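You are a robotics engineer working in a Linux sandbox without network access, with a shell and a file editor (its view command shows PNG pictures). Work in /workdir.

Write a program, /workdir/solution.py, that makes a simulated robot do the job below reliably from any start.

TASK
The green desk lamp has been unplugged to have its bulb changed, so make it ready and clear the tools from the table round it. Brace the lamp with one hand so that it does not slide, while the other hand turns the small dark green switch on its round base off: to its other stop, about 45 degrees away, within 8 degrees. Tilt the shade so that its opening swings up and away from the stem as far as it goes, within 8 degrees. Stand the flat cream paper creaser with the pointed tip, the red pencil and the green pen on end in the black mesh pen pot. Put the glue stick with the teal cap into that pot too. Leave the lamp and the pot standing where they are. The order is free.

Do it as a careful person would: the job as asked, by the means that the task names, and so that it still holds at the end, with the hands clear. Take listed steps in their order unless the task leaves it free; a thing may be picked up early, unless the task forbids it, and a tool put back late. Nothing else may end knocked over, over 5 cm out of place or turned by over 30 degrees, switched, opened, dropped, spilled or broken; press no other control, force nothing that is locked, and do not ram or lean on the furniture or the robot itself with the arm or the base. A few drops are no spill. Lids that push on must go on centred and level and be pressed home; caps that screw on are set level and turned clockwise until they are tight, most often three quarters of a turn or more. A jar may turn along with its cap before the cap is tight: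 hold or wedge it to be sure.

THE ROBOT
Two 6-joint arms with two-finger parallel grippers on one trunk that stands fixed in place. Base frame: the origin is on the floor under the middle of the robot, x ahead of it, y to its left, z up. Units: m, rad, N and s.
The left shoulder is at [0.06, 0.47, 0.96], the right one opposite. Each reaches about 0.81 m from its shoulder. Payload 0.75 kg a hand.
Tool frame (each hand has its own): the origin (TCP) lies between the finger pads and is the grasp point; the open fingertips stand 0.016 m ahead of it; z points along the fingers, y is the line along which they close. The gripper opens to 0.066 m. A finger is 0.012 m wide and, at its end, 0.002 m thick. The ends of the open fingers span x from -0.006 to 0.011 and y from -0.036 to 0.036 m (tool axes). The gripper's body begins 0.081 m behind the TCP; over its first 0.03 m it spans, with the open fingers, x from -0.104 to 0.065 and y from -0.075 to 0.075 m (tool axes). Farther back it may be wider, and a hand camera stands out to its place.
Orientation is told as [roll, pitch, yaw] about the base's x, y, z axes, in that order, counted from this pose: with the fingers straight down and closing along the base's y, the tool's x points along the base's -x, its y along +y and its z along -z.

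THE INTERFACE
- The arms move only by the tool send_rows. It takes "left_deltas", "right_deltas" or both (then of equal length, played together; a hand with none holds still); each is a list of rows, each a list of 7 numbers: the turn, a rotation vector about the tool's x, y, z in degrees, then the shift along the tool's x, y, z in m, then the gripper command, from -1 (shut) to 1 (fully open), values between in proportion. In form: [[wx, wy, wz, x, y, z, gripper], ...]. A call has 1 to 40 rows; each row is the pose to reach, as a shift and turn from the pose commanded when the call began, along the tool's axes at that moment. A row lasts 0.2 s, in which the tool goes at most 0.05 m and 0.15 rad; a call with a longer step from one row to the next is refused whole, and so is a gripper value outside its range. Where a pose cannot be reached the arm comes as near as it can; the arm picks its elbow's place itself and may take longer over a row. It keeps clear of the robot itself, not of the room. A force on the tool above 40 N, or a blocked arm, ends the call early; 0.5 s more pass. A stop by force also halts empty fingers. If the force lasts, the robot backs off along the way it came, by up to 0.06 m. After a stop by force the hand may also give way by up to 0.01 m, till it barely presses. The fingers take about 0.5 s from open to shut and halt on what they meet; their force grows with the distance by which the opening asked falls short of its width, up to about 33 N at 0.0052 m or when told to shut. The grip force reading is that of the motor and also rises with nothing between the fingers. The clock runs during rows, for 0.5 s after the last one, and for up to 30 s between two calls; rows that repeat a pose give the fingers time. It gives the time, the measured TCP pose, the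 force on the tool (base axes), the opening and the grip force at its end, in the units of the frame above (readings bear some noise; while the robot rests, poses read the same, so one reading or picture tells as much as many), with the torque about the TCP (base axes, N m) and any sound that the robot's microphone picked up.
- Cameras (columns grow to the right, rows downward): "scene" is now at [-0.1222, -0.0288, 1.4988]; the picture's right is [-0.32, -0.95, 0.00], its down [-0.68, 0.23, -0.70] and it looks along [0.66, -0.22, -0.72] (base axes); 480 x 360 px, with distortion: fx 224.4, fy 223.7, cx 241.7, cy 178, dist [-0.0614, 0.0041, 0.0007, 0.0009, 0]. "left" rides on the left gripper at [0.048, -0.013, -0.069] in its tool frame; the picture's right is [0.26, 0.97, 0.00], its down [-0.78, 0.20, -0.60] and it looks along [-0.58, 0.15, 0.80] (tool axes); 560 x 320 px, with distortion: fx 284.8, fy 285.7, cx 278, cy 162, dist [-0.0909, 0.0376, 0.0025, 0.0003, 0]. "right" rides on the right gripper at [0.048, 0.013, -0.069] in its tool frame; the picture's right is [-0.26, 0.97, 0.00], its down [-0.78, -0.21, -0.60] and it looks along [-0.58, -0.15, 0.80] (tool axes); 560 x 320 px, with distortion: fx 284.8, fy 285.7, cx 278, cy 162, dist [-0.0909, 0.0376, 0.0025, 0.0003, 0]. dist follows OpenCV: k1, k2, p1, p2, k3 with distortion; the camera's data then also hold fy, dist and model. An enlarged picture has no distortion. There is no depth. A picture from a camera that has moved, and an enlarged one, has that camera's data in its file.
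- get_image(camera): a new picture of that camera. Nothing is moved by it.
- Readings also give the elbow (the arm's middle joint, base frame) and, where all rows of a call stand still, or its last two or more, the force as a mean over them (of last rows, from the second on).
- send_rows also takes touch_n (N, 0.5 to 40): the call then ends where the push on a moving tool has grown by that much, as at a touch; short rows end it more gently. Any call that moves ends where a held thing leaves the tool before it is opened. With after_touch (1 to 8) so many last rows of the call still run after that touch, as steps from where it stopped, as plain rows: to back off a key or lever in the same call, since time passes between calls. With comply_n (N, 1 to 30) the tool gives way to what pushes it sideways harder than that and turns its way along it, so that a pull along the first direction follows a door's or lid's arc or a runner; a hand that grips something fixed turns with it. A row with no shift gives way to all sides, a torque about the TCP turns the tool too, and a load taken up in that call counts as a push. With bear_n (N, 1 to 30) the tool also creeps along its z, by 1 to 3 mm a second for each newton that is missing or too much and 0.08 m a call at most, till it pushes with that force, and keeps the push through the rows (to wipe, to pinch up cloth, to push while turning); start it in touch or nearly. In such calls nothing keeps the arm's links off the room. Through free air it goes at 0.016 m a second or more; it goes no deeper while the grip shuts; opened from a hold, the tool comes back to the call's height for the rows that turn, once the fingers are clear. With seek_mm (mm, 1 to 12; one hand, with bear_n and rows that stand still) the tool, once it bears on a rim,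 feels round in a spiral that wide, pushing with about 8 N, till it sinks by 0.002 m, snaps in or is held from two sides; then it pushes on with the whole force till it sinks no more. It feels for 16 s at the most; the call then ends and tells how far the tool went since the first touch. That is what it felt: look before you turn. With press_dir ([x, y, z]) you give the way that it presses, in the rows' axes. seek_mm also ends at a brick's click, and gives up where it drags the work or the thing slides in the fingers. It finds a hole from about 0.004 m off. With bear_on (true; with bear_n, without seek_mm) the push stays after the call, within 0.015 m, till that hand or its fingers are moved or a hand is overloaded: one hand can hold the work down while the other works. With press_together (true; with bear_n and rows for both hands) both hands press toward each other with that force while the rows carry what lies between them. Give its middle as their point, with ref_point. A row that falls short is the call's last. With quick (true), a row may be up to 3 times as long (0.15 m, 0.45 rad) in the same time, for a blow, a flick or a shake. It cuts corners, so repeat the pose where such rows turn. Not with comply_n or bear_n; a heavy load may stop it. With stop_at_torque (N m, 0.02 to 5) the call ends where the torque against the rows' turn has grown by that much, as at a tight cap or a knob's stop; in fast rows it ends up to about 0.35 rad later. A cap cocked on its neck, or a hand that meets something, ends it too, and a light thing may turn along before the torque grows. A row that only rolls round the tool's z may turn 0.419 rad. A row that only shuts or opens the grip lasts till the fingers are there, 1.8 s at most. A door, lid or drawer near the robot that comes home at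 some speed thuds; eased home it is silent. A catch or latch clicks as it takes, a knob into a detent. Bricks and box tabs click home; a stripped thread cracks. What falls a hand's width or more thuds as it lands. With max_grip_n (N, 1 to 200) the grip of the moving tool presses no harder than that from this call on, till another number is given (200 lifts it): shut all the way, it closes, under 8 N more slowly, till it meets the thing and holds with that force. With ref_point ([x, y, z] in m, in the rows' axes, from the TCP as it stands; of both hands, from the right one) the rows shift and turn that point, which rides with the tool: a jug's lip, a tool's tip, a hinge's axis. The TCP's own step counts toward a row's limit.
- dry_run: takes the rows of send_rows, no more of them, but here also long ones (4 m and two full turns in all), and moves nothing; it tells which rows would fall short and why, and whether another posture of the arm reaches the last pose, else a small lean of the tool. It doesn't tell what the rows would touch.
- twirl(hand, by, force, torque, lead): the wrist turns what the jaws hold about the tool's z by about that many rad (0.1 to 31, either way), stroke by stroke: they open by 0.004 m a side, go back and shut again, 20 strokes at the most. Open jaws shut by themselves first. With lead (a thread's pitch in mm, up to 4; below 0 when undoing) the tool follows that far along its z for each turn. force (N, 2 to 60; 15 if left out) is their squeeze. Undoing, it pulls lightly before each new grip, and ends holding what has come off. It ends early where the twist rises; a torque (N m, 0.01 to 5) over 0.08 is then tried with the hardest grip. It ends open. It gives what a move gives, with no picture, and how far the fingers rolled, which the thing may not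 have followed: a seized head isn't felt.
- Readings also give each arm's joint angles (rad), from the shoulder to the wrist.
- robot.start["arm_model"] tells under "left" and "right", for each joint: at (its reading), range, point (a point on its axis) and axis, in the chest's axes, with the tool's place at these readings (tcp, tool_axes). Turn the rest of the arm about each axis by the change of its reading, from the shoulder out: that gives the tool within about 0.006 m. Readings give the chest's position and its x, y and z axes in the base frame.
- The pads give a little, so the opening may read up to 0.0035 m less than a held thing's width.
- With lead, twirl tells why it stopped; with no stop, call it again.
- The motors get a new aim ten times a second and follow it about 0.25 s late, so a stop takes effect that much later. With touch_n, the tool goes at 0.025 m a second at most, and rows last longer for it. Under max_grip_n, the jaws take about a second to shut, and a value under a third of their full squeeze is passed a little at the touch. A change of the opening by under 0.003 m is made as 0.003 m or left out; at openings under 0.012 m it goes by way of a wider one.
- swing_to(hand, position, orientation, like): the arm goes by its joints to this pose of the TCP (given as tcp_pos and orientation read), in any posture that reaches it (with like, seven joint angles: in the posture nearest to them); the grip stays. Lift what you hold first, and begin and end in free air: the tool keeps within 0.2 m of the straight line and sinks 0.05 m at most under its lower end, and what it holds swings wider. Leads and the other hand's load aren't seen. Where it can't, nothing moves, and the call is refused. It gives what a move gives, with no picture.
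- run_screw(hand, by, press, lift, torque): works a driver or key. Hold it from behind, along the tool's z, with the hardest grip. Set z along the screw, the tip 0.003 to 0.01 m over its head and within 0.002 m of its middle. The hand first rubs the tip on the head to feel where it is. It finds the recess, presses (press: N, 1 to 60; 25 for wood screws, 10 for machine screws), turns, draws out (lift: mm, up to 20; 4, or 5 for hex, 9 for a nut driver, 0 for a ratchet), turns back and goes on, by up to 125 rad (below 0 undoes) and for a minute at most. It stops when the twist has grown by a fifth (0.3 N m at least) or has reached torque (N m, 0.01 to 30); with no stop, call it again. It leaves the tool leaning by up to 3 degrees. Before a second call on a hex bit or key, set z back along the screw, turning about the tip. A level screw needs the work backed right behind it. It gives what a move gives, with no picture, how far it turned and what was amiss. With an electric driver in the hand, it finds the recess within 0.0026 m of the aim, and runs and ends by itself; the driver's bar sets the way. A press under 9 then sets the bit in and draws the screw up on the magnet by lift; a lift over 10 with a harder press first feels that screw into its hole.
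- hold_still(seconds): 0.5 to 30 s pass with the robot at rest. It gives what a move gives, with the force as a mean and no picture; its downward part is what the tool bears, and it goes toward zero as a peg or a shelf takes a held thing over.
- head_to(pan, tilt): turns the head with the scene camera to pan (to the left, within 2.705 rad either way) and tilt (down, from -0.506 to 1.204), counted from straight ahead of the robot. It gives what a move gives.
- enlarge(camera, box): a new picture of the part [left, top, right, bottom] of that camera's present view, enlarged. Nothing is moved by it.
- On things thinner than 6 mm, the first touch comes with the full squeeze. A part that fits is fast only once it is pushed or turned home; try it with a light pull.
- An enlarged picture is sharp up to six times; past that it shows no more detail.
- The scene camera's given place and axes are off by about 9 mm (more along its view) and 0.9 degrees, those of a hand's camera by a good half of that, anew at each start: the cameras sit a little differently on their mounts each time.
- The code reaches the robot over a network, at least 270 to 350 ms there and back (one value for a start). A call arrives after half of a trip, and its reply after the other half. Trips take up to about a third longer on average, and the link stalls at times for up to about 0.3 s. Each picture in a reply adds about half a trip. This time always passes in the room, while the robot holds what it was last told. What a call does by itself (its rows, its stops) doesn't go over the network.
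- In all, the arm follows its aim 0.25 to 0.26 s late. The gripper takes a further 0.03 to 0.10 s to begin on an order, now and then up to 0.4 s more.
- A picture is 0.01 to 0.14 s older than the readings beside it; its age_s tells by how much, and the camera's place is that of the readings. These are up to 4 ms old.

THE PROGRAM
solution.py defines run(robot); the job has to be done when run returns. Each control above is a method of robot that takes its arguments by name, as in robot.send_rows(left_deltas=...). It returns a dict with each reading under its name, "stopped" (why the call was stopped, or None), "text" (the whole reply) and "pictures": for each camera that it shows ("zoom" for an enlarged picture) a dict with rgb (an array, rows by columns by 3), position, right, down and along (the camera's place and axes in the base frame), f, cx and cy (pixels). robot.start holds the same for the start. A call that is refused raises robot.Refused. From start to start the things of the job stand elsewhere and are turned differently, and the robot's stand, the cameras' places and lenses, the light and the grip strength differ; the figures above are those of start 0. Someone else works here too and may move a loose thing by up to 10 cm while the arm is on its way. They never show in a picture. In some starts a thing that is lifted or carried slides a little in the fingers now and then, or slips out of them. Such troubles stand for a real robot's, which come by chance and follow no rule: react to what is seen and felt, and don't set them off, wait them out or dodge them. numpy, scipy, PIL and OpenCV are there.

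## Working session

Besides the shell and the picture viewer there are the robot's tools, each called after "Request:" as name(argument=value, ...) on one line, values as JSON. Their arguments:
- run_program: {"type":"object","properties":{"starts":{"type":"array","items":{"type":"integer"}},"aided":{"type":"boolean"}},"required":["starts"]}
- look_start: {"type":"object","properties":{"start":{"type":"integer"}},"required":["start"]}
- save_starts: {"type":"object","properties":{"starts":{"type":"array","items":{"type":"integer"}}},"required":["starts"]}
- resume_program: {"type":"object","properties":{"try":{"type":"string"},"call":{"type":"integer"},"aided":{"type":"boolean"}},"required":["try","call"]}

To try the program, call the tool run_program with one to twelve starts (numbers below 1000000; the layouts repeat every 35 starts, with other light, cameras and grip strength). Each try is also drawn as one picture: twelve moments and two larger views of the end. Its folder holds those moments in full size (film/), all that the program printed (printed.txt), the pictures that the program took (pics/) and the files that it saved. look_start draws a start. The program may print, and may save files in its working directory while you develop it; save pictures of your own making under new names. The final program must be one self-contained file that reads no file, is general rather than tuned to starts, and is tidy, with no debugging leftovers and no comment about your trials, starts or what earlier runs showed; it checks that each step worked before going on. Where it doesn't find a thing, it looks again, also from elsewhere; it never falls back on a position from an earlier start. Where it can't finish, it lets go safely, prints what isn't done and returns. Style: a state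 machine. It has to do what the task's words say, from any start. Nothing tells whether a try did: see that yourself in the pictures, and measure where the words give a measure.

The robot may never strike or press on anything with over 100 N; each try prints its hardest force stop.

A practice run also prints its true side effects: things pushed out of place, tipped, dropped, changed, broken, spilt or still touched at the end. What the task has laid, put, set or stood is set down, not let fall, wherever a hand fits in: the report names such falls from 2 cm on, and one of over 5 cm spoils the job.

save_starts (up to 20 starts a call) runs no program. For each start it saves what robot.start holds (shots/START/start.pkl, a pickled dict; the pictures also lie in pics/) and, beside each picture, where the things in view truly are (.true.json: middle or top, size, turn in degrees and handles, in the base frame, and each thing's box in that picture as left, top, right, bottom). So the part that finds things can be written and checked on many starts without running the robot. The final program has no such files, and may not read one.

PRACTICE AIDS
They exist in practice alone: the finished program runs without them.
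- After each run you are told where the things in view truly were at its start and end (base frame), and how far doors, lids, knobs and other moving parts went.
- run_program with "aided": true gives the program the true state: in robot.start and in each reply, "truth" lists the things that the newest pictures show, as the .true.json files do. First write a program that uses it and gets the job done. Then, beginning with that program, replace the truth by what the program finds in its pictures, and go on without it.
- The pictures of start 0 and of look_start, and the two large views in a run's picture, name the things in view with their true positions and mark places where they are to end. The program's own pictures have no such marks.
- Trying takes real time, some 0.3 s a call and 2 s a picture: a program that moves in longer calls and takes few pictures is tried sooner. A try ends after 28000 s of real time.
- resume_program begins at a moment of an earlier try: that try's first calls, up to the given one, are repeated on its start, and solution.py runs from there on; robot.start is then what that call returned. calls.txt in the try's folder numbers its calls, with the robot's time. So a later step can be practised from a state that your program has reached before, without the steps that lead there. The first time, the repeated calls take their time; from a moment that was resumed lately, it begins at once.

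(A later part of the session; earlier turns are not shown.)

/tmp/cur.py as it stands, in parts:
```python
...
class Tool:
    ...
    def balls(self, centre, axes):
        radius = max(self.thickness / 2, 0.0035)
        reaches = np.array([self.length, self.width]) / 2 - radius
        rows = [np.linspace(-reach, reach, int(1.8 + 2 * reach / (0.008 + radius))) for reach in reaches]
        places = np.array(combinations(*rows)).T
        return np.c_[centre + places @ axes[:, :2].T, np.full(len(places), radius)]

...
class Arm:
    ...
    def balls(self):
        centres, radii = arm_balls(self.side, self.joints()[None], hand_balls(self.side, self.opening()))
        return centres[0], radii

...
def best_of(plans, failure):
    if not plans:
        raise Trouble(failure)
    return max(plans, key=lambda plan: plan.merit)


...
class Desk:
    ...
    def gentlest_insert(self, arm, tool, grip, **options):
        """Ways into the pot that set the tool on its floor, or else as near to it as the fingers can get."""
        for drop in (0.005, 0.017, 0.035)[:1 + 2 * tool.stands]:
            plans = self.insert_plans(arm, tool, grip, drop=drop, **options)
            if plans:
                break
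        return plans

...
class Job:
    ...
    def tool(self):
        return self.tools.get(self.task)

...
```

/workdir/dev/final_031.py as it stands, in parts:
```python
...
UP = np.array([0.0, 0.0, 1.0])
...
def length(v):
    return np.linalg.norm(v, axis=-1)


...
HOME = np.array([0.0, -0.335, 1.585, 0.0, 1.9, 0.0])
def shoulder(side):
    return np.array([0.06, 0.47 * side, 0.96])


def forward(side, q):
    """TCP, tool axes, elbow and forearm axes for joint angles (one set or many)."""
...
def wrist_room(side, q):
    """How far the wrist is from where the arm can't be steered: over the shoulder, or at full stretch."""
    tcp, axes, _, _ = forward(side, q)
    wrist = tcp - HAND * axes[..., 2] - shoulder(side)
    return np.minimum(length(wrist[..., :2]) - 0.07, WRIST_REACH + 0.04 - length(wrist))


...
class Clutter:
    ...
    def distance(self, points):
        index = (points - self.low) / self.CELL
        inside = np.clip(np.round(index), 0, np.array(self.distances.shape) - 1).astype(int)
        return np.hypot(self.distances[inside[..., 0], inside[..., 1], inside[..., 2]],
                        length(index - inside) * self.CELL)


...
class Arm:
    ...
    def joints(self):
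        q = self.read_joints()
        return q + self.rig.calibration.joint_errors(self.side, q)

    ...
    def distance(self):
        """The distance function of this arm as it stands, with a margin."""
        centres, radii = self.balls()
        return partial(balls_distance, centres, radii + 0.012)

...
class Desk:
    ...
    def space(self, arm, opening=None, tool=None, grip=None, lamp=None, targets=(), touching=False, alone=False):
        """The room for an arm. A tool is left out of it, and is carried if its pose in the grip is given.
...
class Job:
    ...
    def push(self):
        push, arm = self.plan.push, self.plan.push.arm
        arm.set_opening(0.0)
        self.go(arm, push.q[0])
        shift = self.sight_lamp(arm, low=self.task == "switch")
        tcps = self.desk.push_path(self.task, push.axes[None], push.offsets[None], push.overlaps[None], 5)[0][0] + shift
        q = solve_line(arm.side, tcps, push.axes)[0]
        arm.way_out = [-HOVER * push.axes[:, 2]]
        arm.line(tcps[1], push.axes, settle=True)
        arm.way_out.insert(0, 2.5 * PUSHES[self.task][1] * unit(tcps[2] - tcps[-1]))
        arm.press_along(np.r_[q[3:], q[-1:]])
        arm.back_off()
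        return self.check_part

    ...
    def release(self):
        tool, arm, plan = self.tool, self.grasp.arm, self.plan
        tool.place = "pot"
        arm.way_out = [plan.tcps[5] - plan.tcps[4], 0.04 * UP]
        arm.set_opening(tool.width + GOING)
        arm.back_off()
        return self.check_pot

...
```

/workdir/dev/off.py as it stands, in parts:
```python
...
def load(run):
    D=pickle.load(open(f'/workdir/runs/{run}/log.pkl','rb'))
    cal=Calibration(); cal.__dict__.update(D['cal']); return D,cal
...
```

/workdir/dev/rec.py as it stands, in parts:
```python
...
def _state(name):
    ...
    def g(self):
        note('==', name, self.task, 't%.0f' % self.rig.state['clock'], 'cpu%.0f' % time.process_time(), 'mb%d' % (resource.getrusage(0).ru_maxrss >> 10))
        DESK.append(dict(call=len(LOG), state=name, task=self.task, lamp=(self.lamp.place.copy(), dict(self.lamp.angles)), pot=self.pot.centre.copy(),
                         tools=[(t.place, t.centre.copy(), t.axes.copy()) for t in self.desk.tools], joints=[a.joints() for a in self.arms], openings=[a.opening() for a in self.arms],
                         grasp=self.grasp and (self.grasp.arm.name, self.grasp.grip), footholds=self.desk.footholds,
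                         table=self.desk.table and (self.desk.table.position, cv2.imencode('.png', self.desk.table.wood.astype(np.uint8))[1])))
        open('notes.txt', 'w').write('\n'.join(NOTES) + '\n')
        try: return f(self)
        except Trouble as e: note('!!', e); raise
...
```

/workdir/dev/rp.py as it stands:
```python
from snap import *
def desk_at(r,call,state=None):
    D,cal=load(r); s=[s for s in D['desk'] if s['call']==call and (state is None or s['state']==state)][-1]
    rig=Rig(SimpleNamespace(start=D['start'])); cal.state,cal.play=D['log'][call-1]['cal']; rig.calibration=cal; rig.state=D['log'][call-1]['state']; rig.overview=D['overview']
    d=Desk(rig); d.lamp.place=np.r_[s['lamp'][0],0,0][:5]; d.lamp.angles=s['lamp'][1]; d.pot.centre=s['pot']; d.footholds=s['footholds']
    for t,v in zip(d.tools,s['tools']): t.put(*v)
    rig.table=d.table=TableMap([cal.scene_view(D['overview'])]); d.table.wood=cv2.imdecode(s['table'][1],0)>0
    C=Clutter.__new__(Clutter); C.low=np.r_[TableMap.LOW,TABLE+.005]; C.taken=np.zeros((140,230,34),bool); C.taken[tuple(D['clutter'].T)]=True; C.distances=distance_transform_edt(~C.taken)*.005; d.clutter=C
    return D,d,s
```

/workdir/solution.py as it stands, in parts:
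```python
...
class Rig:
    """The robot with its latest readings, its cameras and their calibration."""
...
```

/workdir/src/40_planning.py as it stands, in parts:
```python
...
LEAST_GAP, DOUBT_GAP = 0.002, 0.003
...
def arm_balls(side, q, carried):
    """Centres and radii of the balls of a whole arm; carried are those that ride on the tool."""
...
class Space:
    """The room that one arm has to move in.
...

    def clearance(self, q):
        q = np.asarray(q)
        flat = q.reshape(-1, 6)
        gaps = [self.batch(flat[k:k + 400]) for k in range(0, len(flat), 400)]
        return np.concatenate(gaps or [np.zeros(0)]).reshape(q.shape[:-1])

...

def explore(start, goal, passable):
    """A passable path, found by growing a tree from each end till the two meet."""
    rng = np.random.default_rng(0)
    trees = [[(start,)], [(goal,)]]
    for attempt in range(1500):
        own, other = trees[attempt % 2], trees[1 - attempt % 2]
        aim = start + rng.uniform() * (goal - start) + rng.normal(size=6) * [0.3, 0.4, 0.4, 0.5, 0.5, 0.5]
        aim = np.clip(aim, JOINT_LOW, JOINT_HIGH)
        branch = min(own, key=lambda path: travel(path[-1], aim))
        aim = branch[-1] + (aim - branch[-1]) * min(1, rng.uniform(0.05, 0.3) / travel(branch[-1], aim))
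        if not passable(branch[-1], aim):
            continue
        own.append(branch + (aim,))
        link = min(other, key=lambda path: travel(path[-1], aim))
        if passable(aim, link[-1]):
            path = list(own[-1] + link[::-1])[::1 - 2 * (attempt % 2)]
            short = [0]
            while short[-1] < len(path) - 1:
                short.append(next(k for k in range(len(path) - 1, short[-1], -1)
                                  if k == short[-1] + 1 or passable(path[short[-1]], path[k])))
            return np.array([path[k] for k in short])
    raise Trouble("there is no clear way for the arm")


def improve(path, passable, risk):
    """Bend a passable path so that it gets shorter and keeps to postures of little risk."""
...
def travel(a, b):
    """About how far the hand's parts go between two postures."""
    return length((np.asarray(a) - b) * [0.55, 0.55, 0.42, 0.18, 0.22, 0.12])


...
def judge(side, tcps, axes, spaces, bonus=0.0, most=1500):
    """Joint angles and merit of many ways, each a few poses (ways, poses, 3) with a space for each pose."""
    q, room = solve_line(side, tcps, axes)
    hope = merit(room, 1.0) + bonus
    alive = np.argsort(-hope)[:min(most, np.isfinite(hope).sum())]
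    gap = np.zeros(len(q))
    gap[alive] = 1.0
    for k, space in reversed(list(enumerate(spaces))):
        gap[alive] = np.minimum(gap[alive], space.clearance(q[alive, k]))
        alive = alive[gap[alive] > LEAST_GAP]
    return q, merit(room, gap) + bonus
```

```bash
cd /workdir && python - <<'E'
p='src/40_planning.py'; s=open(p).read()
old=s[s.index('    def clearance(self, q):'):s.index('def explore(')]
new='''    def gaps(self, q):
        """For each posture, the gaps to things, to the arm's own limits, to doubts and to stops."""
        return np.concatenate([self.batch(q[k:k + 400]) for k in range(0, len(q), 400)] or [np.zeros((0, 4))])

    def batch(self, q):
        centres, radii = arm_balls(self.side, q, self.carried)

        def nearest(distances):
            return np.min([distance(centres) for distance in distances] + [np.ones(centres.shape[:2])], 0) - radii

        target, hand = nearest(self.targets), len(self.carried)
        target[:, self.working] = 1.0
        things = np.minimum(nearest(self.obstacles), target).min(-1)
        own = length(centres[:, :hand] - shoulder(self.side) + 0.04 * UP) - radii[:hand] - 0.11
        stops = np.min([travel(q, stop) - 0.03 for stop in self.stops] + [np.ones(len(q))], 0)
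        doubts = np.c_[nearest(self.doubts).min(-1), stops]
        return np.c_[things, np.minimum(own.min(-1), wrist_room(self.side, q)),
                     np.maximum(doubts, DOUBT_GAP + 0.02 * doubts)]

    def route(self, start, goal, risk=None, margin=0.025):
        """Waypoints from start to goal that keep each gap at the margin, or at as much as the two ends allow."""
        ends = np.array([start, goal])
        at_ends = self.gaps(ends)

        def passable(a, b):
            q = np.linspace(a, b, 2 + int(travel(a, b) / 0.012))
            needed = np.min([gaps - 0.003 + 0.1 * travel(q, end)[:, None] for gaps, end in zip(at_ends, ends)], 0)
            return np.all(self.gaps(q) > np.minimum(margin, needed))

        path = ends if passable(start, goal) else explore(start, goal, passable)
        far = length(np.subtract(*forward(self.side, ends)[0])) > 0.08
        return improve(path, passable, risk) if risk and far else path


'''
s=s.replace(old,new).replace("space.clearance(q[alive, k]))","space.gaps(q[alive, k]).min(-1))")
open(p,'w').write(s)
E
cat > dev/u2.py <<'E'
from rp import *
import importlib.util
spec=importlib.util.spec_from_file_location('old','/workdir/dev/final_031.py'); old=importlib.util.module_from_spec(spec); spec.loader.exec_module(old)
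def oldspace(sp):
    w=np.zeros(len(sp.carried),bool); w[sp.working]=True
    return old.Space(sp.side,sp.carried,sp.obstacles,sp.targets,sp.doubts,w)
def dense(path):
    return np.concatenate([np.linspace(a,b,2+int(travel(a,b)/0.006)) for a,b in zip(path,path[1:])])
def compare(tag,sp,a,b,risk=None):
    out=[]
    for S,T in ((oldspace(sp),old.Trouble),(sp,Trouble)):
        t=time.process_time()
        try: p=S.route(a,b,risk); g=sp.gaps(dense(p)).min(0); L=travel(p[1:],p[:-1]).sum()
        except T: g=np.full(4,np.nan); L=np.nan
        out.append(np.r_[time.process_time()-t,L,g])
    e=sp.gaps(np.array([a,b])).min(0)
    R.append((tag,e,*out))
    if np.isnan(out[1][1]) or np.isnan(out[0][1]) or out[1][0]>out[0][0]+3 or min(e[0],.025)-out[0][2]>0.006: print(tag,(e*1000).round(),out[0]*[1,1,1e3,1e3,1e3,1e3],out[1]*[1,1,1e3,1e3,1e3,1e3],flush=True)
R=[]
for r in sys.argv[1:]:
    D,_=load(r); S=D['desk']
    for k,s in enumerate(S):
        if s['state'] not in ('take','enter','check_pot','check_part') or 'footholds' not in s: continue
        _,d,s=desk_at(r,s['call'],s['state'])
        tag=f"{r} {s['call']} {s['state']} {s['task']}"
        if s['state']=='check_part':
            arm=d.arms[int(np.argmin(s['openings']))]
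            compare(tag,d.space(arm),arm.joints(),HOME); continue
        arm=d.rig.arms[s['grasp'][0]]; grip=s['grasp'][1]; tool=[t for t in d.tools if t.name==s['task']][0]
        if s['state']=='take': compare(tag,d.space(arm),HOME,arm.joints())
        elif s['state']=='check_pot': compare(tag,d.space(arm),arm.joints(),HOME)
        else: compare(tag,d.space(arm,None,tool,grip),S[k-1]['joints'][d.arms.index(arm)],arm.joints(),partial(d.drop_risk,arm,grip))
pickle.dump(R,open('/tmp/u2_%s.pkl'%sys.argv[1],'wb'))
A=np.array([x[2] for x in R]); B=np.array([x[3] for x in R]); print(len(R),'time',A[:,0].sum(),B[:,0].sum(),'len',np.nanmean(A[:,1]),np.nanmean(B[:,1]),'fails',np.isnan(A[:,1]).sum(),np.isnan(B[:,1]).sum())
E
cd dev; export OMP_NUM_THREADS=1
(timeout 560 python u2.py $(cd ../runs; ls -d 022_* | head -11) > /tmp/a.txt 2>&1 &) ; timeout 560 python u2.py $(cd ../runs; ls -d 021_* 025_*| head -12) > /tmp/b.txt 2>&1; sleep 5; cat /tmp/a.txt /tmp/b.txt | cut -c1-220
```

```text
129 time 6.695898680999977 6.597224343999985 len 0.7499889416696435 0.7499889416696435 fails 0 0
154 time 32.59160292700006 31.210471261999977 len 0.731353898713668 0.7316435492962492 fails 0 0
```

```bash
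cd /workdir/dev && cat > u3.py <<'E'
from rp import *
D,d,s=desk_at('033_start271',314)
arm=d.rig.arms[s['grasp'][0]]; grip=s['grasp'][1]; tool=[t for t in d.tools if t.name=='pencil'][0]
arm.stops.append(arm.joints())
for near in (None,arm.joints()):
  plan=best_of(d.gentlest_insert(arm,tool,grip,finely=True,near=near),'')
  sp=d.space(arm,None,tool,grip); t=time.process_time()
  p=sp.route(arm.joints(),plan.q[0],partial(d.drop_risk,arm,grip)); print(len(p),time.process_time()-t,travel(p[0],p[-1]))
  for q in np.concatenate([np.linspace(a,b,2+int(travel(a,b)/0.03)) for a,b in zip(p,p[1:])]):
    P,A=forward(arm.side,q)[:2]; B=tool.balls(P+A@grip[0],A@grip[1]); foot=B[np.argmin(B[:,2]),:3]
    print((1000*(foot-d.pot.centre)).round(),(1000*sp.gaps(q[None])[0]).round())
E
python u3.py
```

```text
3 0.041692860000000165 0.3402753217877988
[ 17.  15. 122.] [25. 83. 17.  2.]
[ 22.  22. 136.] [35. 80. 21.  3.]
[ 29.  30. 151.] [49. 76. 25. 25.]
[ 36.  38. 168.] [67. 73. 31. 52.]
[ 43.  46. 186.] [88. 69. 46. 79.]
[ 51.  55. 207.] [111.  66.  67. 107.]
[ 59.  64. 229.] [136.  63.  90. 134.]
[ 67.  73. 253.] [156.  60. 116. 161.]
[ 74.  83. 280.] [158.  57. 144. 189.]
[ 81.  93. 308.] [159.  54. 173. 216.]
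[ 86. 103. 337.] [160.  52. 204. 243.]
[ 90. 114. 368.] [161.  49. 236. 271.]
[ 90. 114. 368.] [161.  49. 236. 271.]
[ 83.  98. 332.] [159.  52. 197. 270.]
[ 74.  81. 296.] [157.  55. 158. 271.]
[ 64.  66. 261.] [154.  57. 120. 274.]
[ 54.  52. 227.] [131.  60.  85. 280.]
[ 42.  39. 194.] [ 95.  63.  52. 288.]
[ 30.  26. 162.] [ 61.  67.  31. 298.]
[ 17.  15. 131.] [ 33.  70.  21. 310.]
3 0.0321550049999999 0.12271583890845696
[ 17.  15. 122.] [25. 83. 17.  2.]
[ 36.  24. 153.] [52. 80. 30.  3.]
[ 55.  32. 187.] [89. 76. 58. 26.]
[ 72.  42. 224.] [130.  72.  93.  54.]
[ 87.  53. 263.] [159.  69. 133.  82.]
[100.  66. 305.] [161.  65. 175. 111.]
[110.  80. 348.] [164.  62. 220. 139.]
[117.  95. 394.] [166.  59. 266. 167.]
[117.  95. 394.] [166.  59. 266. 167.]
[107.  78. 346.] [164.  64. 216. 145.]
[ 94.  62. 298.] [162.  69. 167. 125.]
[ 78.  48. 253.] [159.  74. 120. 109.]
[ 60.  36. 210.] [113.  79.  76.  97.]
[ 39.  25. 169.] [68. 85. 41. 92.]
[ 17.  15. 131.] [33. 91. 21. 93.]
```

```bash
cd /workdir && sed -i 's/return improve(path, passable, risk) if risk and far else path/return improve(path, passable, risk) if risk and (far or len(path) > 2) else path/' src/40_planning.py && cd dev && python u3.py; ls; tail -20 ../runs/033_start271/solution.py > /tmp/fake_tail.txt; cat fake.py | head -30
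```

```text
5 0.9145308749999999 0.3402753217877988
[ 17.  15. 122.] [25. 83. 17.  2.]
[ 26.  28. 126.] [25. 79. 19.  3.]
[ 35.  41. 131.] [33. 75. 25. 20.]
[ 46.  55. 138.] [48. 71. 33. 46.]
[ 57.  69. 146.] [66. 67. 45. 71.]
[ 57.  69. 146.] [66. 67. 45. 71.]
[ 48.  77. 127.] [56. 69. 40. 87.]
[ 41.  84. 110.] [ 52.  72.  36. 106.]
[34. 91. 94.] [ 52.  74.  35. 128.]
[29. 98. 79.] [ 52.  76.  34. 151.]
[29. 98. 79.] [ 52.  76.  34. 151.]
[36. 91. 89.] [ 51.  75.  36. 174.]
[ 43.  83. 100.] [ 50.  74.  38. 198.]
[ 50.  73. 113.] [ 48.  73.  41. 222.]
[ 58.  63. 126.] [ 50.  72.  46. 247.]
[ 58.  63. 126.] [ 50.  72.  46. 247.]
[ 43.  47. 127.] [ 34.  71.  32. 267.]
[ 29.  31. 129.] [ 27.  71.  22. 288.]
[ 17.  15. 131.] [ 33.  70.  21. 310.]
5 0.4775669269999998 0.12271583890845696
[ 17.  15. 122.] [25. 83. 17.  2.]
[ 20.  17. 128.] [29. 84. 19.  3.]
[ 22.  17. 136.] [35. 86. 21. 20.]
[ 22.  17. 136.] [35. 86. 21. 20.]
[ 35.  23. 145.] [43. 86. 23. 44.]
[ 35.  23. 145.] [43. 86. 23. 44.]
[ 31.  21. 144.] [42. 88. 23. 70.]
[ 31.  21. 144.] [42. 88. 23. 70.]
[ 17.  15. 131.] [33. 91. 21. 93.]
ba.py
c1.py
c2.py
c3.py
c4.pkl
c4.py
c5.py
c6.pkl
c6.py
c7.py
c8.pkl
c8.py
c9.py
common.py
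d1.py
d2.py
e1.py
e2.py
e3.py
e4.py
e5.py
e6.py
e7.py
ed.py
ed1.py
f1.py
fake.py
final_023.py
final_026.py
final_031.py
g.py
g1.pkl
g1.py
g2.py
g3.py
i1.pkl
i1.py
i2.py
i2_0.pkl
i2_1.pkl
i3.pkl
i3.py
i4.py
i5.py
j1.py
j2.py
j3.py
j4.py
j5.py
k1.py
k2.py
k3.py
k4.py
k5.pkl
k5.py
k6.py
k7.py
k8.py
k9.py
l1.py
l2.py
lampmoves.py
lampviews.pkl
lay.py
lib0.py
m1.py
n.sh
o0.txt
o1.txt
off.py
p1.py
p2.py
p3.py
p4.py
p5.py
pot1.pkl
pot1.py
pot2.py
pot3.pkl
pot3.py
pot4.pkl
pot4.py
pot5.py
pot6.py
q1.py
q2.py
q3.py
rec.py
recal.pkl
reg.py
reg2.py
rp.py
s1.py
s2.py
s3.py
s4.py
sab.py
setb.py
snap.py
sub.py
t1.py
t10.py
t11.py
t12.py
t2.py
t3.py
t4.py
t5.py
t6.py
t7.py
t8.py
t9.py
tr.py
u1.py
u2.py
u3.py
wrap.py
from off import *
import truth as TR
def fake(s):
    T=TR.truth(s); robot=SimpleNamespace(start=TR.start(s)); rig=Rig(robot); rig.state=dict(rig.state)
    for h in SIDES: rig.state[h+'_joint angles']=list(np.insert(HOME,2,0))
    rig.table=TableMap([rig.calibration.scene_view(robot.start['pictures']['scene'])])
    d=Desk(rig); d.table=rig.table; L=T["green desk lamp"]; d.lamp.place=np.r_[L["centre"][:2],np.radians(L["yaw"]-90),0,0]
    d.pot.centre=at_height(T['pen pot']['centre'],TABLE); d.clutter=SimpleNamespace(distance=lambda p:np.ones(p.shape[:-1]))
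    for t in d.tools:
        tt=T.get(t.name.replace('paper creaser','bone folder'))
        if tt is None: continue
        c,a=t.resting(np.array([[*tt['centre'][:2],np.radians(tt['yaw'])]]),t.stands); t.put('table',c[0],a[0])
    d.footholds=np.array([e for c in d.lamp.cones()+d.pot.cones()+d.tool_cones('table') for e in c[:2] if e[2]<TABLE+.015])
    return d,T
def att(R): 
    z=R[:,2]; return f"az{np.degrees(bearing(z)):.0f} t{np.degrees(np.arccos(np.clip(-z[2],-1,1))):.0f}"
```

```bash
cd /workdir && cat > dev/stops.py <<'E'

FAKED, ARMED = set(), [0]
_call2 = Rig.call
def _fake(self, control, **kw):
    r = _call2(self, control, **kw)
    if control == 'send_rows' and ARMED[0]:
        ARMED[0] -= 1
        if not ARMED[0]: r = dict(r, text=r['text'] + ' out of reach')
    return r
Rig.call = _fake
def _arm(name, tasks, n):
    f = getattr(Job, name)
    def g(self):
        if self.task in tasks and (name, self.task) not in FAKED: FAKED.add((name, self.task)); ARMED[0] = n
        return f(self)
    g.__name__ = name; setattr(Job, name, g)
_arm('take', ('pen', 'glue stick'), 1); _arm('enter', ('pencil', 'paper creaser'), 1); _arm('push', ('switch',), 3)
E
cat src/*.py dev/rec.py dev/stops.py > solution.py && python -m py_compile solution.py && echo ok
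```

```text
ok
```

Request:
run_program(starts=[271,275,212,226], aided=true)

```text
start 271: the program ran to its end; ended at 936 s after 323 calls; force stops 0; side effects: none; picture: runs/034_start271/film.png
truly, at the start (base frame, m): green desk lamp middle [0.567, -0.13, 0.939], turned 16.0 degrees; lamp switch middle [0.506, -0.166, 0.79], turned to 45.0 degrees (shut 0.0, open 45.0); lamp shade middle [0.597, -0.161, 1.063], turned to 0.1 degrees (shut -35.0, open 20.0); bone folder middle [0.505, -0.337, 0.752], turned 18.0 degrees; pen pot middle [0.531, 0.043, 0.799], turned -18.0 degrees; pencil middle [0.388, 0.251, 0.754], turned 98.0 degrees; pen middle [0.373, -0.06, 0.755], turned -35.0 degrees; glue stick middle [0.375, -0.175, 0.798], turned 180.0 degrees
truly, at the end (base frame, m): green desk lamp middle [0.568, -0.128, 0.939], turned 19.0 degrees; lamp switch middle [0.506, -0.177, 0.782], turned to -0.0 degrees (shut 0.0, open 45.0); lamp shade middle [0.608, -0.185, 1.095], turned to -34.7 degrees (shut -35.0, open 20.0); bone folder middle [0.538, 0.044, 0.833], turned 87.0 degrees; pen pot middle [0.531, 0.043, 0.799], turned -17.0 degrees; pencil middle [0.51, 0.028, 0.831], turned -89.0 degrees; pen middle [0.52, 0.038, 0.814], turned 92.0 degrees; glue stick middle [0.538, 0.024, 0.803], turned -19.0 degrees
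truly, parts that move: lamp switch turns from 0 (shut) to 45 (open) degrees: 45 at the start, 0 to 45 on the way, -0 at the end; lamp shade turns from -35 (shut) to 20 (open) degrees: 0.1 at the start, -35 to 0.7 on the way, -34.7 at the end; glue gun switch slides from 0 (shut) to 7 (open) mm: 0 at the start, 0 to 0 on the way, 0 at the end; glue gun trigger slides from 0 (shut) to 12 (open) mm: -0 at the start, -0 to -0 on the way, -0 at the end
Setback in take: the right arm was stopped: out of reach.
Setback in push: the right arm was stopped: out of reach.
Setback in take: the left arm was stopped: out of reach.
Setback in enter: the right arm was stopped: out of reach.
Setback in enter: the left arm was stopped: out of reach.
The job is done.

start 275: the program ran to its end; ended at 897 s after 314 calls; force stops 0; side effects: none; picture: runs/034_start275/film.png
truly, at the start (base frame, m): green desk lamp middle [0.468, -0.084, 0.939], turned 149.0 degrees; lamp switch middle [0.536, -0.104, 0.79], turned to 45.0 degrees (shut 0.0, open 45.0); lamp shade middle [0.47, -0.041, 1.063], turned to 0.1 degrees (shut -35.0, open 20.0); bone folder middle [0.3, -0.319, 0.752], turned -107.0 degrees; pen pot middle [0.38, 0.184, 0.799], turned -121.0 degrees; pencil middle [0.318, 0.311, 0.754], turned -179.0 degrees; pen middle [0.267, 0.111, 0.755], turned 81.0 degrees; glue stick middle [0.307, 0.002, 0.798], turned 50.0 degrees
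truly, at the end (base frame, m): green desk lamp middle [0.465, -0.084, 0.939], turned 148.0 degrees; lamp switch middle [0.542, -0.101, 0.782], turned to -0.0 degrees (shut 0.0, open 45.0); lamp shade middle [0.484, -0.017, 1.095], turned to -34.7 degrees (shut -35.0, open 20.0); bone folder middle [0.393, 0.196, 0.831], turned 91.0 degrees; pen pot middle [0.38, 0.184, 0.799], turned -120.0 degrees; pencil middle [0.392, 0.169, 0.827], turned -18.0 degrees; pen middle [0.376, 0.182, 0.813], turned 43.0 degrees; glue stick middle [0.364, 0.195, 0.803], turned -57.0 degrees
truly, parts that move: lamp switch turns from 0 (shut) to 45 (open) degrees: 45 at the start, 0 to 45 on the way, -0 at the end; lamp shade turns from -35 (shut) to 20 (open) degrees: 0.1 at the start, -35 to 0.8 on the way, -34.7 at the end; glue gun switch slides from 0 (shut) to 7 (open) mm: 0 at the start, 0 to 0 on the way, 0 at the end; glue gun trigger slides from 0 (shut) to 12 (open) mm: -0 at the start, -0 to -0 on the way, -0 at the end
Setback in take: the left arm was stopped: out of reach.
Setback in push: the right arm was stopped: out of reach.
Setback in take: the left arm was stopped: out of reach.
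Setback in enter: the right arm was stopped: out of reach.
Setback in reach: the pencil is not where it was.
Setback in enter: the left arm was stopped: out of reach.
The job is done.

start 212: the program ran to its end; ended at 990 s after 335 calls; force stops 0; side effects: none; picture: runs/034_start212/film.png
truly, at the start (base frame, m): green desk lamp middle [0.58, -0.03, 0.939], turned -90.0 degrees; lamp shade middle [0.542, -0.05, 1.063], turned to 0.1 degrees (shut -35.0, open 20.0); bone folder middle [0.519, -0.294, 0.752], turned -157.0 degrees; pen pot middle [0.508, 0.257, 0.799], turned 99.0 degrees; pencil middle [0.405, 0.169, 0.754], turned 120.0 degrees; pen middle [0.349, -0.038, 0.755], turned -72.0 degrees; glue stick middle [0.468, -0.079, 0.798], turned 4.0 degrees
truly, at the end (base frame, m): green desk lamp middle [0.579, -0.03, 0.939], turned -91.0 degrees; lamp switch middle [0.554, 0.045, 0.782], turned to -0.0 degrees (shut 0.0, open 45.0); lamp shade middle [0.512, -0.049, 1.095], turned to -34.4 degrees (shut -35.0, open 20.0); bone folder middle [0.502, 0.272, 0.831], turned 68.0 degrees; pen pot middle [0.508, 0.257, 0.799], turned 99.0 degrees; pencil middle [0.487, 0.249, 0.828], turned 156.0 degrees; pen middle [0.512, 0.253, 0.812], turned 130.0 degrees; glue stick middle [0.524, 0.268, 0.803], turned -9.0 degrees
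truly, parts that move: lamp shade turns from -35 (shut) to 20 (open) degrees: 0.1 at the start, -35 to 1 on the way, -34.4 at the end; lamp switch turns from 0 (shut) to 45 (open) degrees: 45 at the start, 0 to 45 on the way, -0 at the end
Setback in take: the right arm was stopped: out of reach.
Setback in push: the left arm was stopped: out of reach.
Setback in take: the left arm was stopped: out of reach.
Setback in enter: the left arm was stopped: out of reach.
Setback in enter: the left arm was stopped: out of reach.
The job is done.

start 226: the program ran to its end; ended at 958 s after 346 calls; force stops 0; side effects: none; picture: runs/034_start226/film.png
truly, at the start (base frame, m): green desk lamp middle [0.455, 0.092, 0.939], turned -171.0 degrees; lamp switch middle [0.52, 0.121, 0.79], turned to 45.0 degrees (shut 0.0, open 45.0); lamp shade middle [0.429, 0.126, 1.063], turned to 0.1 degrees (shut -35.0, open 20.0); bone folder middle [0.509, -0.215, 0.752], turned 170.0 degrees; pen pot middle [0.501, 0.351, 0.799], turned 5.0 degrees; pencil middle [0.314, 0.272, 0.754], turned 87.0 degrees; pen middle [0.312, 0.068, 0.755], turned -68.0 degrees; glue stick middle [0.389, -0.114, 0.798], turned 57.0 degrees
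truly, at the end (base frame, m): green desk lamp middle [0.454, 0.091, 0.939], turned -171.0 degrees; lamp switch middle [0.524, 0.128, 0.782], turned to -0.0 degrees (shut 0.0, open 45.0); lamp shade middle [0.425, 0.154, 1.095], turned to -34.6 degrees (shut -35.0, open 20.0); bone folder middle [0.485, 0.351, 0.831], turned -137.0 degrees; pen pot middle [0.501, 0.351, 0.799], turned 5.0 degrees; pencil middle [0.523, 0.35, 0.838], turned 89.0 degrees; pen middle [0.507, 0.35, 0.813], turned 143.0 degrees; glue stick middle [0.505, 0.328, 0.803], turned 58.0 degrees
truly, parts that move: lamp switch turns from 0 (shut) to 45 (open) degrees: 45 at the start, 0 to 45 on the way, -0 at the end; lamp shade turns from -35 (shut) to 20 (open) degrees: 0.1 at the start, -35 to 1 on the way, -34.6 at the end
Setback in take: the right arm was stopped: out of reach.
Setback in push: the left arm was stopped: out of reach.
Setback in take: the left arm was stopped: out of reach.
Setback in enter: the left arm was stopped: out of reach.
Setback in enter: the left arm was stopped: out of reach.
The job is done.
```

```bash
cd /workdir && cat src/*.py > solution.py && cp solution.py dev/final_035.py && python -m py_compile solution.py && awk 'length>120' solution.py | wc -l && diff dev/final_031.py solution.py; grep -n -i -e truth -e 'open(' -e pickle solution.py
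```

```text
0
1077c1077,1078
<     ones may touch the targets; doubts are kept clear of where that can be done.
---
>     ones may touch the targets. Doubts, and the postures at which the arm has been stopped,
>     are kept clear of where that can be done.
1080c1081
<     def __init__(self, side, carried, obstacles, targets, doubts, working):
---
>     def __init__(self, side, carried, obstacles, targets, doubts, stops, working):
1082c1083
<         self.working = np.flatnonzero(working)
---
>         self.stops, self.working = stops, np.flatnonzero(working)
1084,1088c1085,1087
<     def clearance(self, q):
<         q = np.asarray(q)
<         flat = q.reshape(-1, 6)
<         gaps = [self.batch(flat[k:k + 400]) for k in range(0, len(flat), 400)]
<         return np.concatenate(gaps or [np.zeros(0)]).reshape(q.shape[:-1])
---
>     def gaps(self, q):
>         """For each posture, the gaps to things, to the arm's own limits, to doubts and to stops."""
>         return np.concatenate([self.batch(q[k:k + 400]) for k in range(0, len(q), 400)] or [np.zeros((0, 4))])
1096c1095
<         target, doubt = nearest(self.targets), nearest(self.doubts)
---
>         target, hand = nearest(self.targets), len(self.carried)
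1098c1097
<         hand = len(self.carried)
---
>         things = np.minimum(nearest(self.obstacles), target).min(-1)
1100,1102c1099,1102
<         doubt = np.maximum(doubt, DOUBT_GAP + 0.02 * doubt)
<         things = np.min([nearest(self.obstacles), target, doubt], (0, 2))
<         return np.min([things, own.min(-1), wrist_room(self.side, q)], 0)
---
>         stops = np.min([travel(q, stop) - 0.03 for stop in self.stops] + [np.ones(len(q))], 0)
>         doubts = np.c_[nearest(self.doubts).min(-1), stops]
>         return np.c_[things, np.minimum(own.min(-1), wrist_room(self.side, q)),
>                      np.maximum(doubts, DOUBT_GAP + 0.02 * doubts)]
1105c1105
<         """Waypoints from start to goal that keep the margin, or as much of it as the two ends allow."""
---
>         """Waypoints from start to goal that keep each gap at the margin, or at as much as the two ends allow."""
1107c1107
<         at_ends = self.clearance(ends)
---
>         at_ends = self.gaps(ends)
1111,1112c1111,1112
<             needed = np.min([gap - 0.003 + 0.1 * travel(q, end) for gap, end in zip(at_ends, ends)], 0)
<             return np.all(self.clearance(q) > np.minimum(margin, needed))
---
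>             needed = np.min([gaps - 0.003 + 0.1 * travel(q, end)[:, None] for gaps, end in zip(at_ends, ends)], 0)
>             return np.all(self.gaps(q) > np.minimum(margin, needed))
1115c1115,1116
<         return improve(path, passable, risk) if risk and travel(start, goal) > 0.08 else path
---
>         far = length(np.subtract(*forward(self.side, ends)[0])) > 0.08
>         return improve(path, passable, risk) if risk and (far or len(path) > 2) else path
1186c1187
<         gap[alive] = np.minimum(gap[alive], space.clearance(q[alive, k]))
---
>         gap[alive] = np.minimum(gap[alive], space.gaps(q[alive, k]).min(-1))
1233c1234
<         self.way_out, self.anchored = [], False
---
>         self.way_out, self.stops, self.anchored = [], [], False
1299c1300,1303
<                 raise Trouble(f"the {self.name} arm was stopped: {reply['stopped'] or 'out of reach'}")
---
>                 reason = reply["stopped"] or "out of reach"
>                 if "held thing" not in reason:
>                     self.stops.append(self.joints())
>                 raise Trouble(f"the {self.name} arm was stopped: {reason}")
1502c1506,1507
<         return Space(arm.side, carried, obstacles, solids(targets) + [table_distance] * touching, doubts, working)
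---
>         targets = solids(targets) + [table_distance] * touching
>         return Space(arm.side, carried, obstacles, targets, doubts, arm.stops, working)
```

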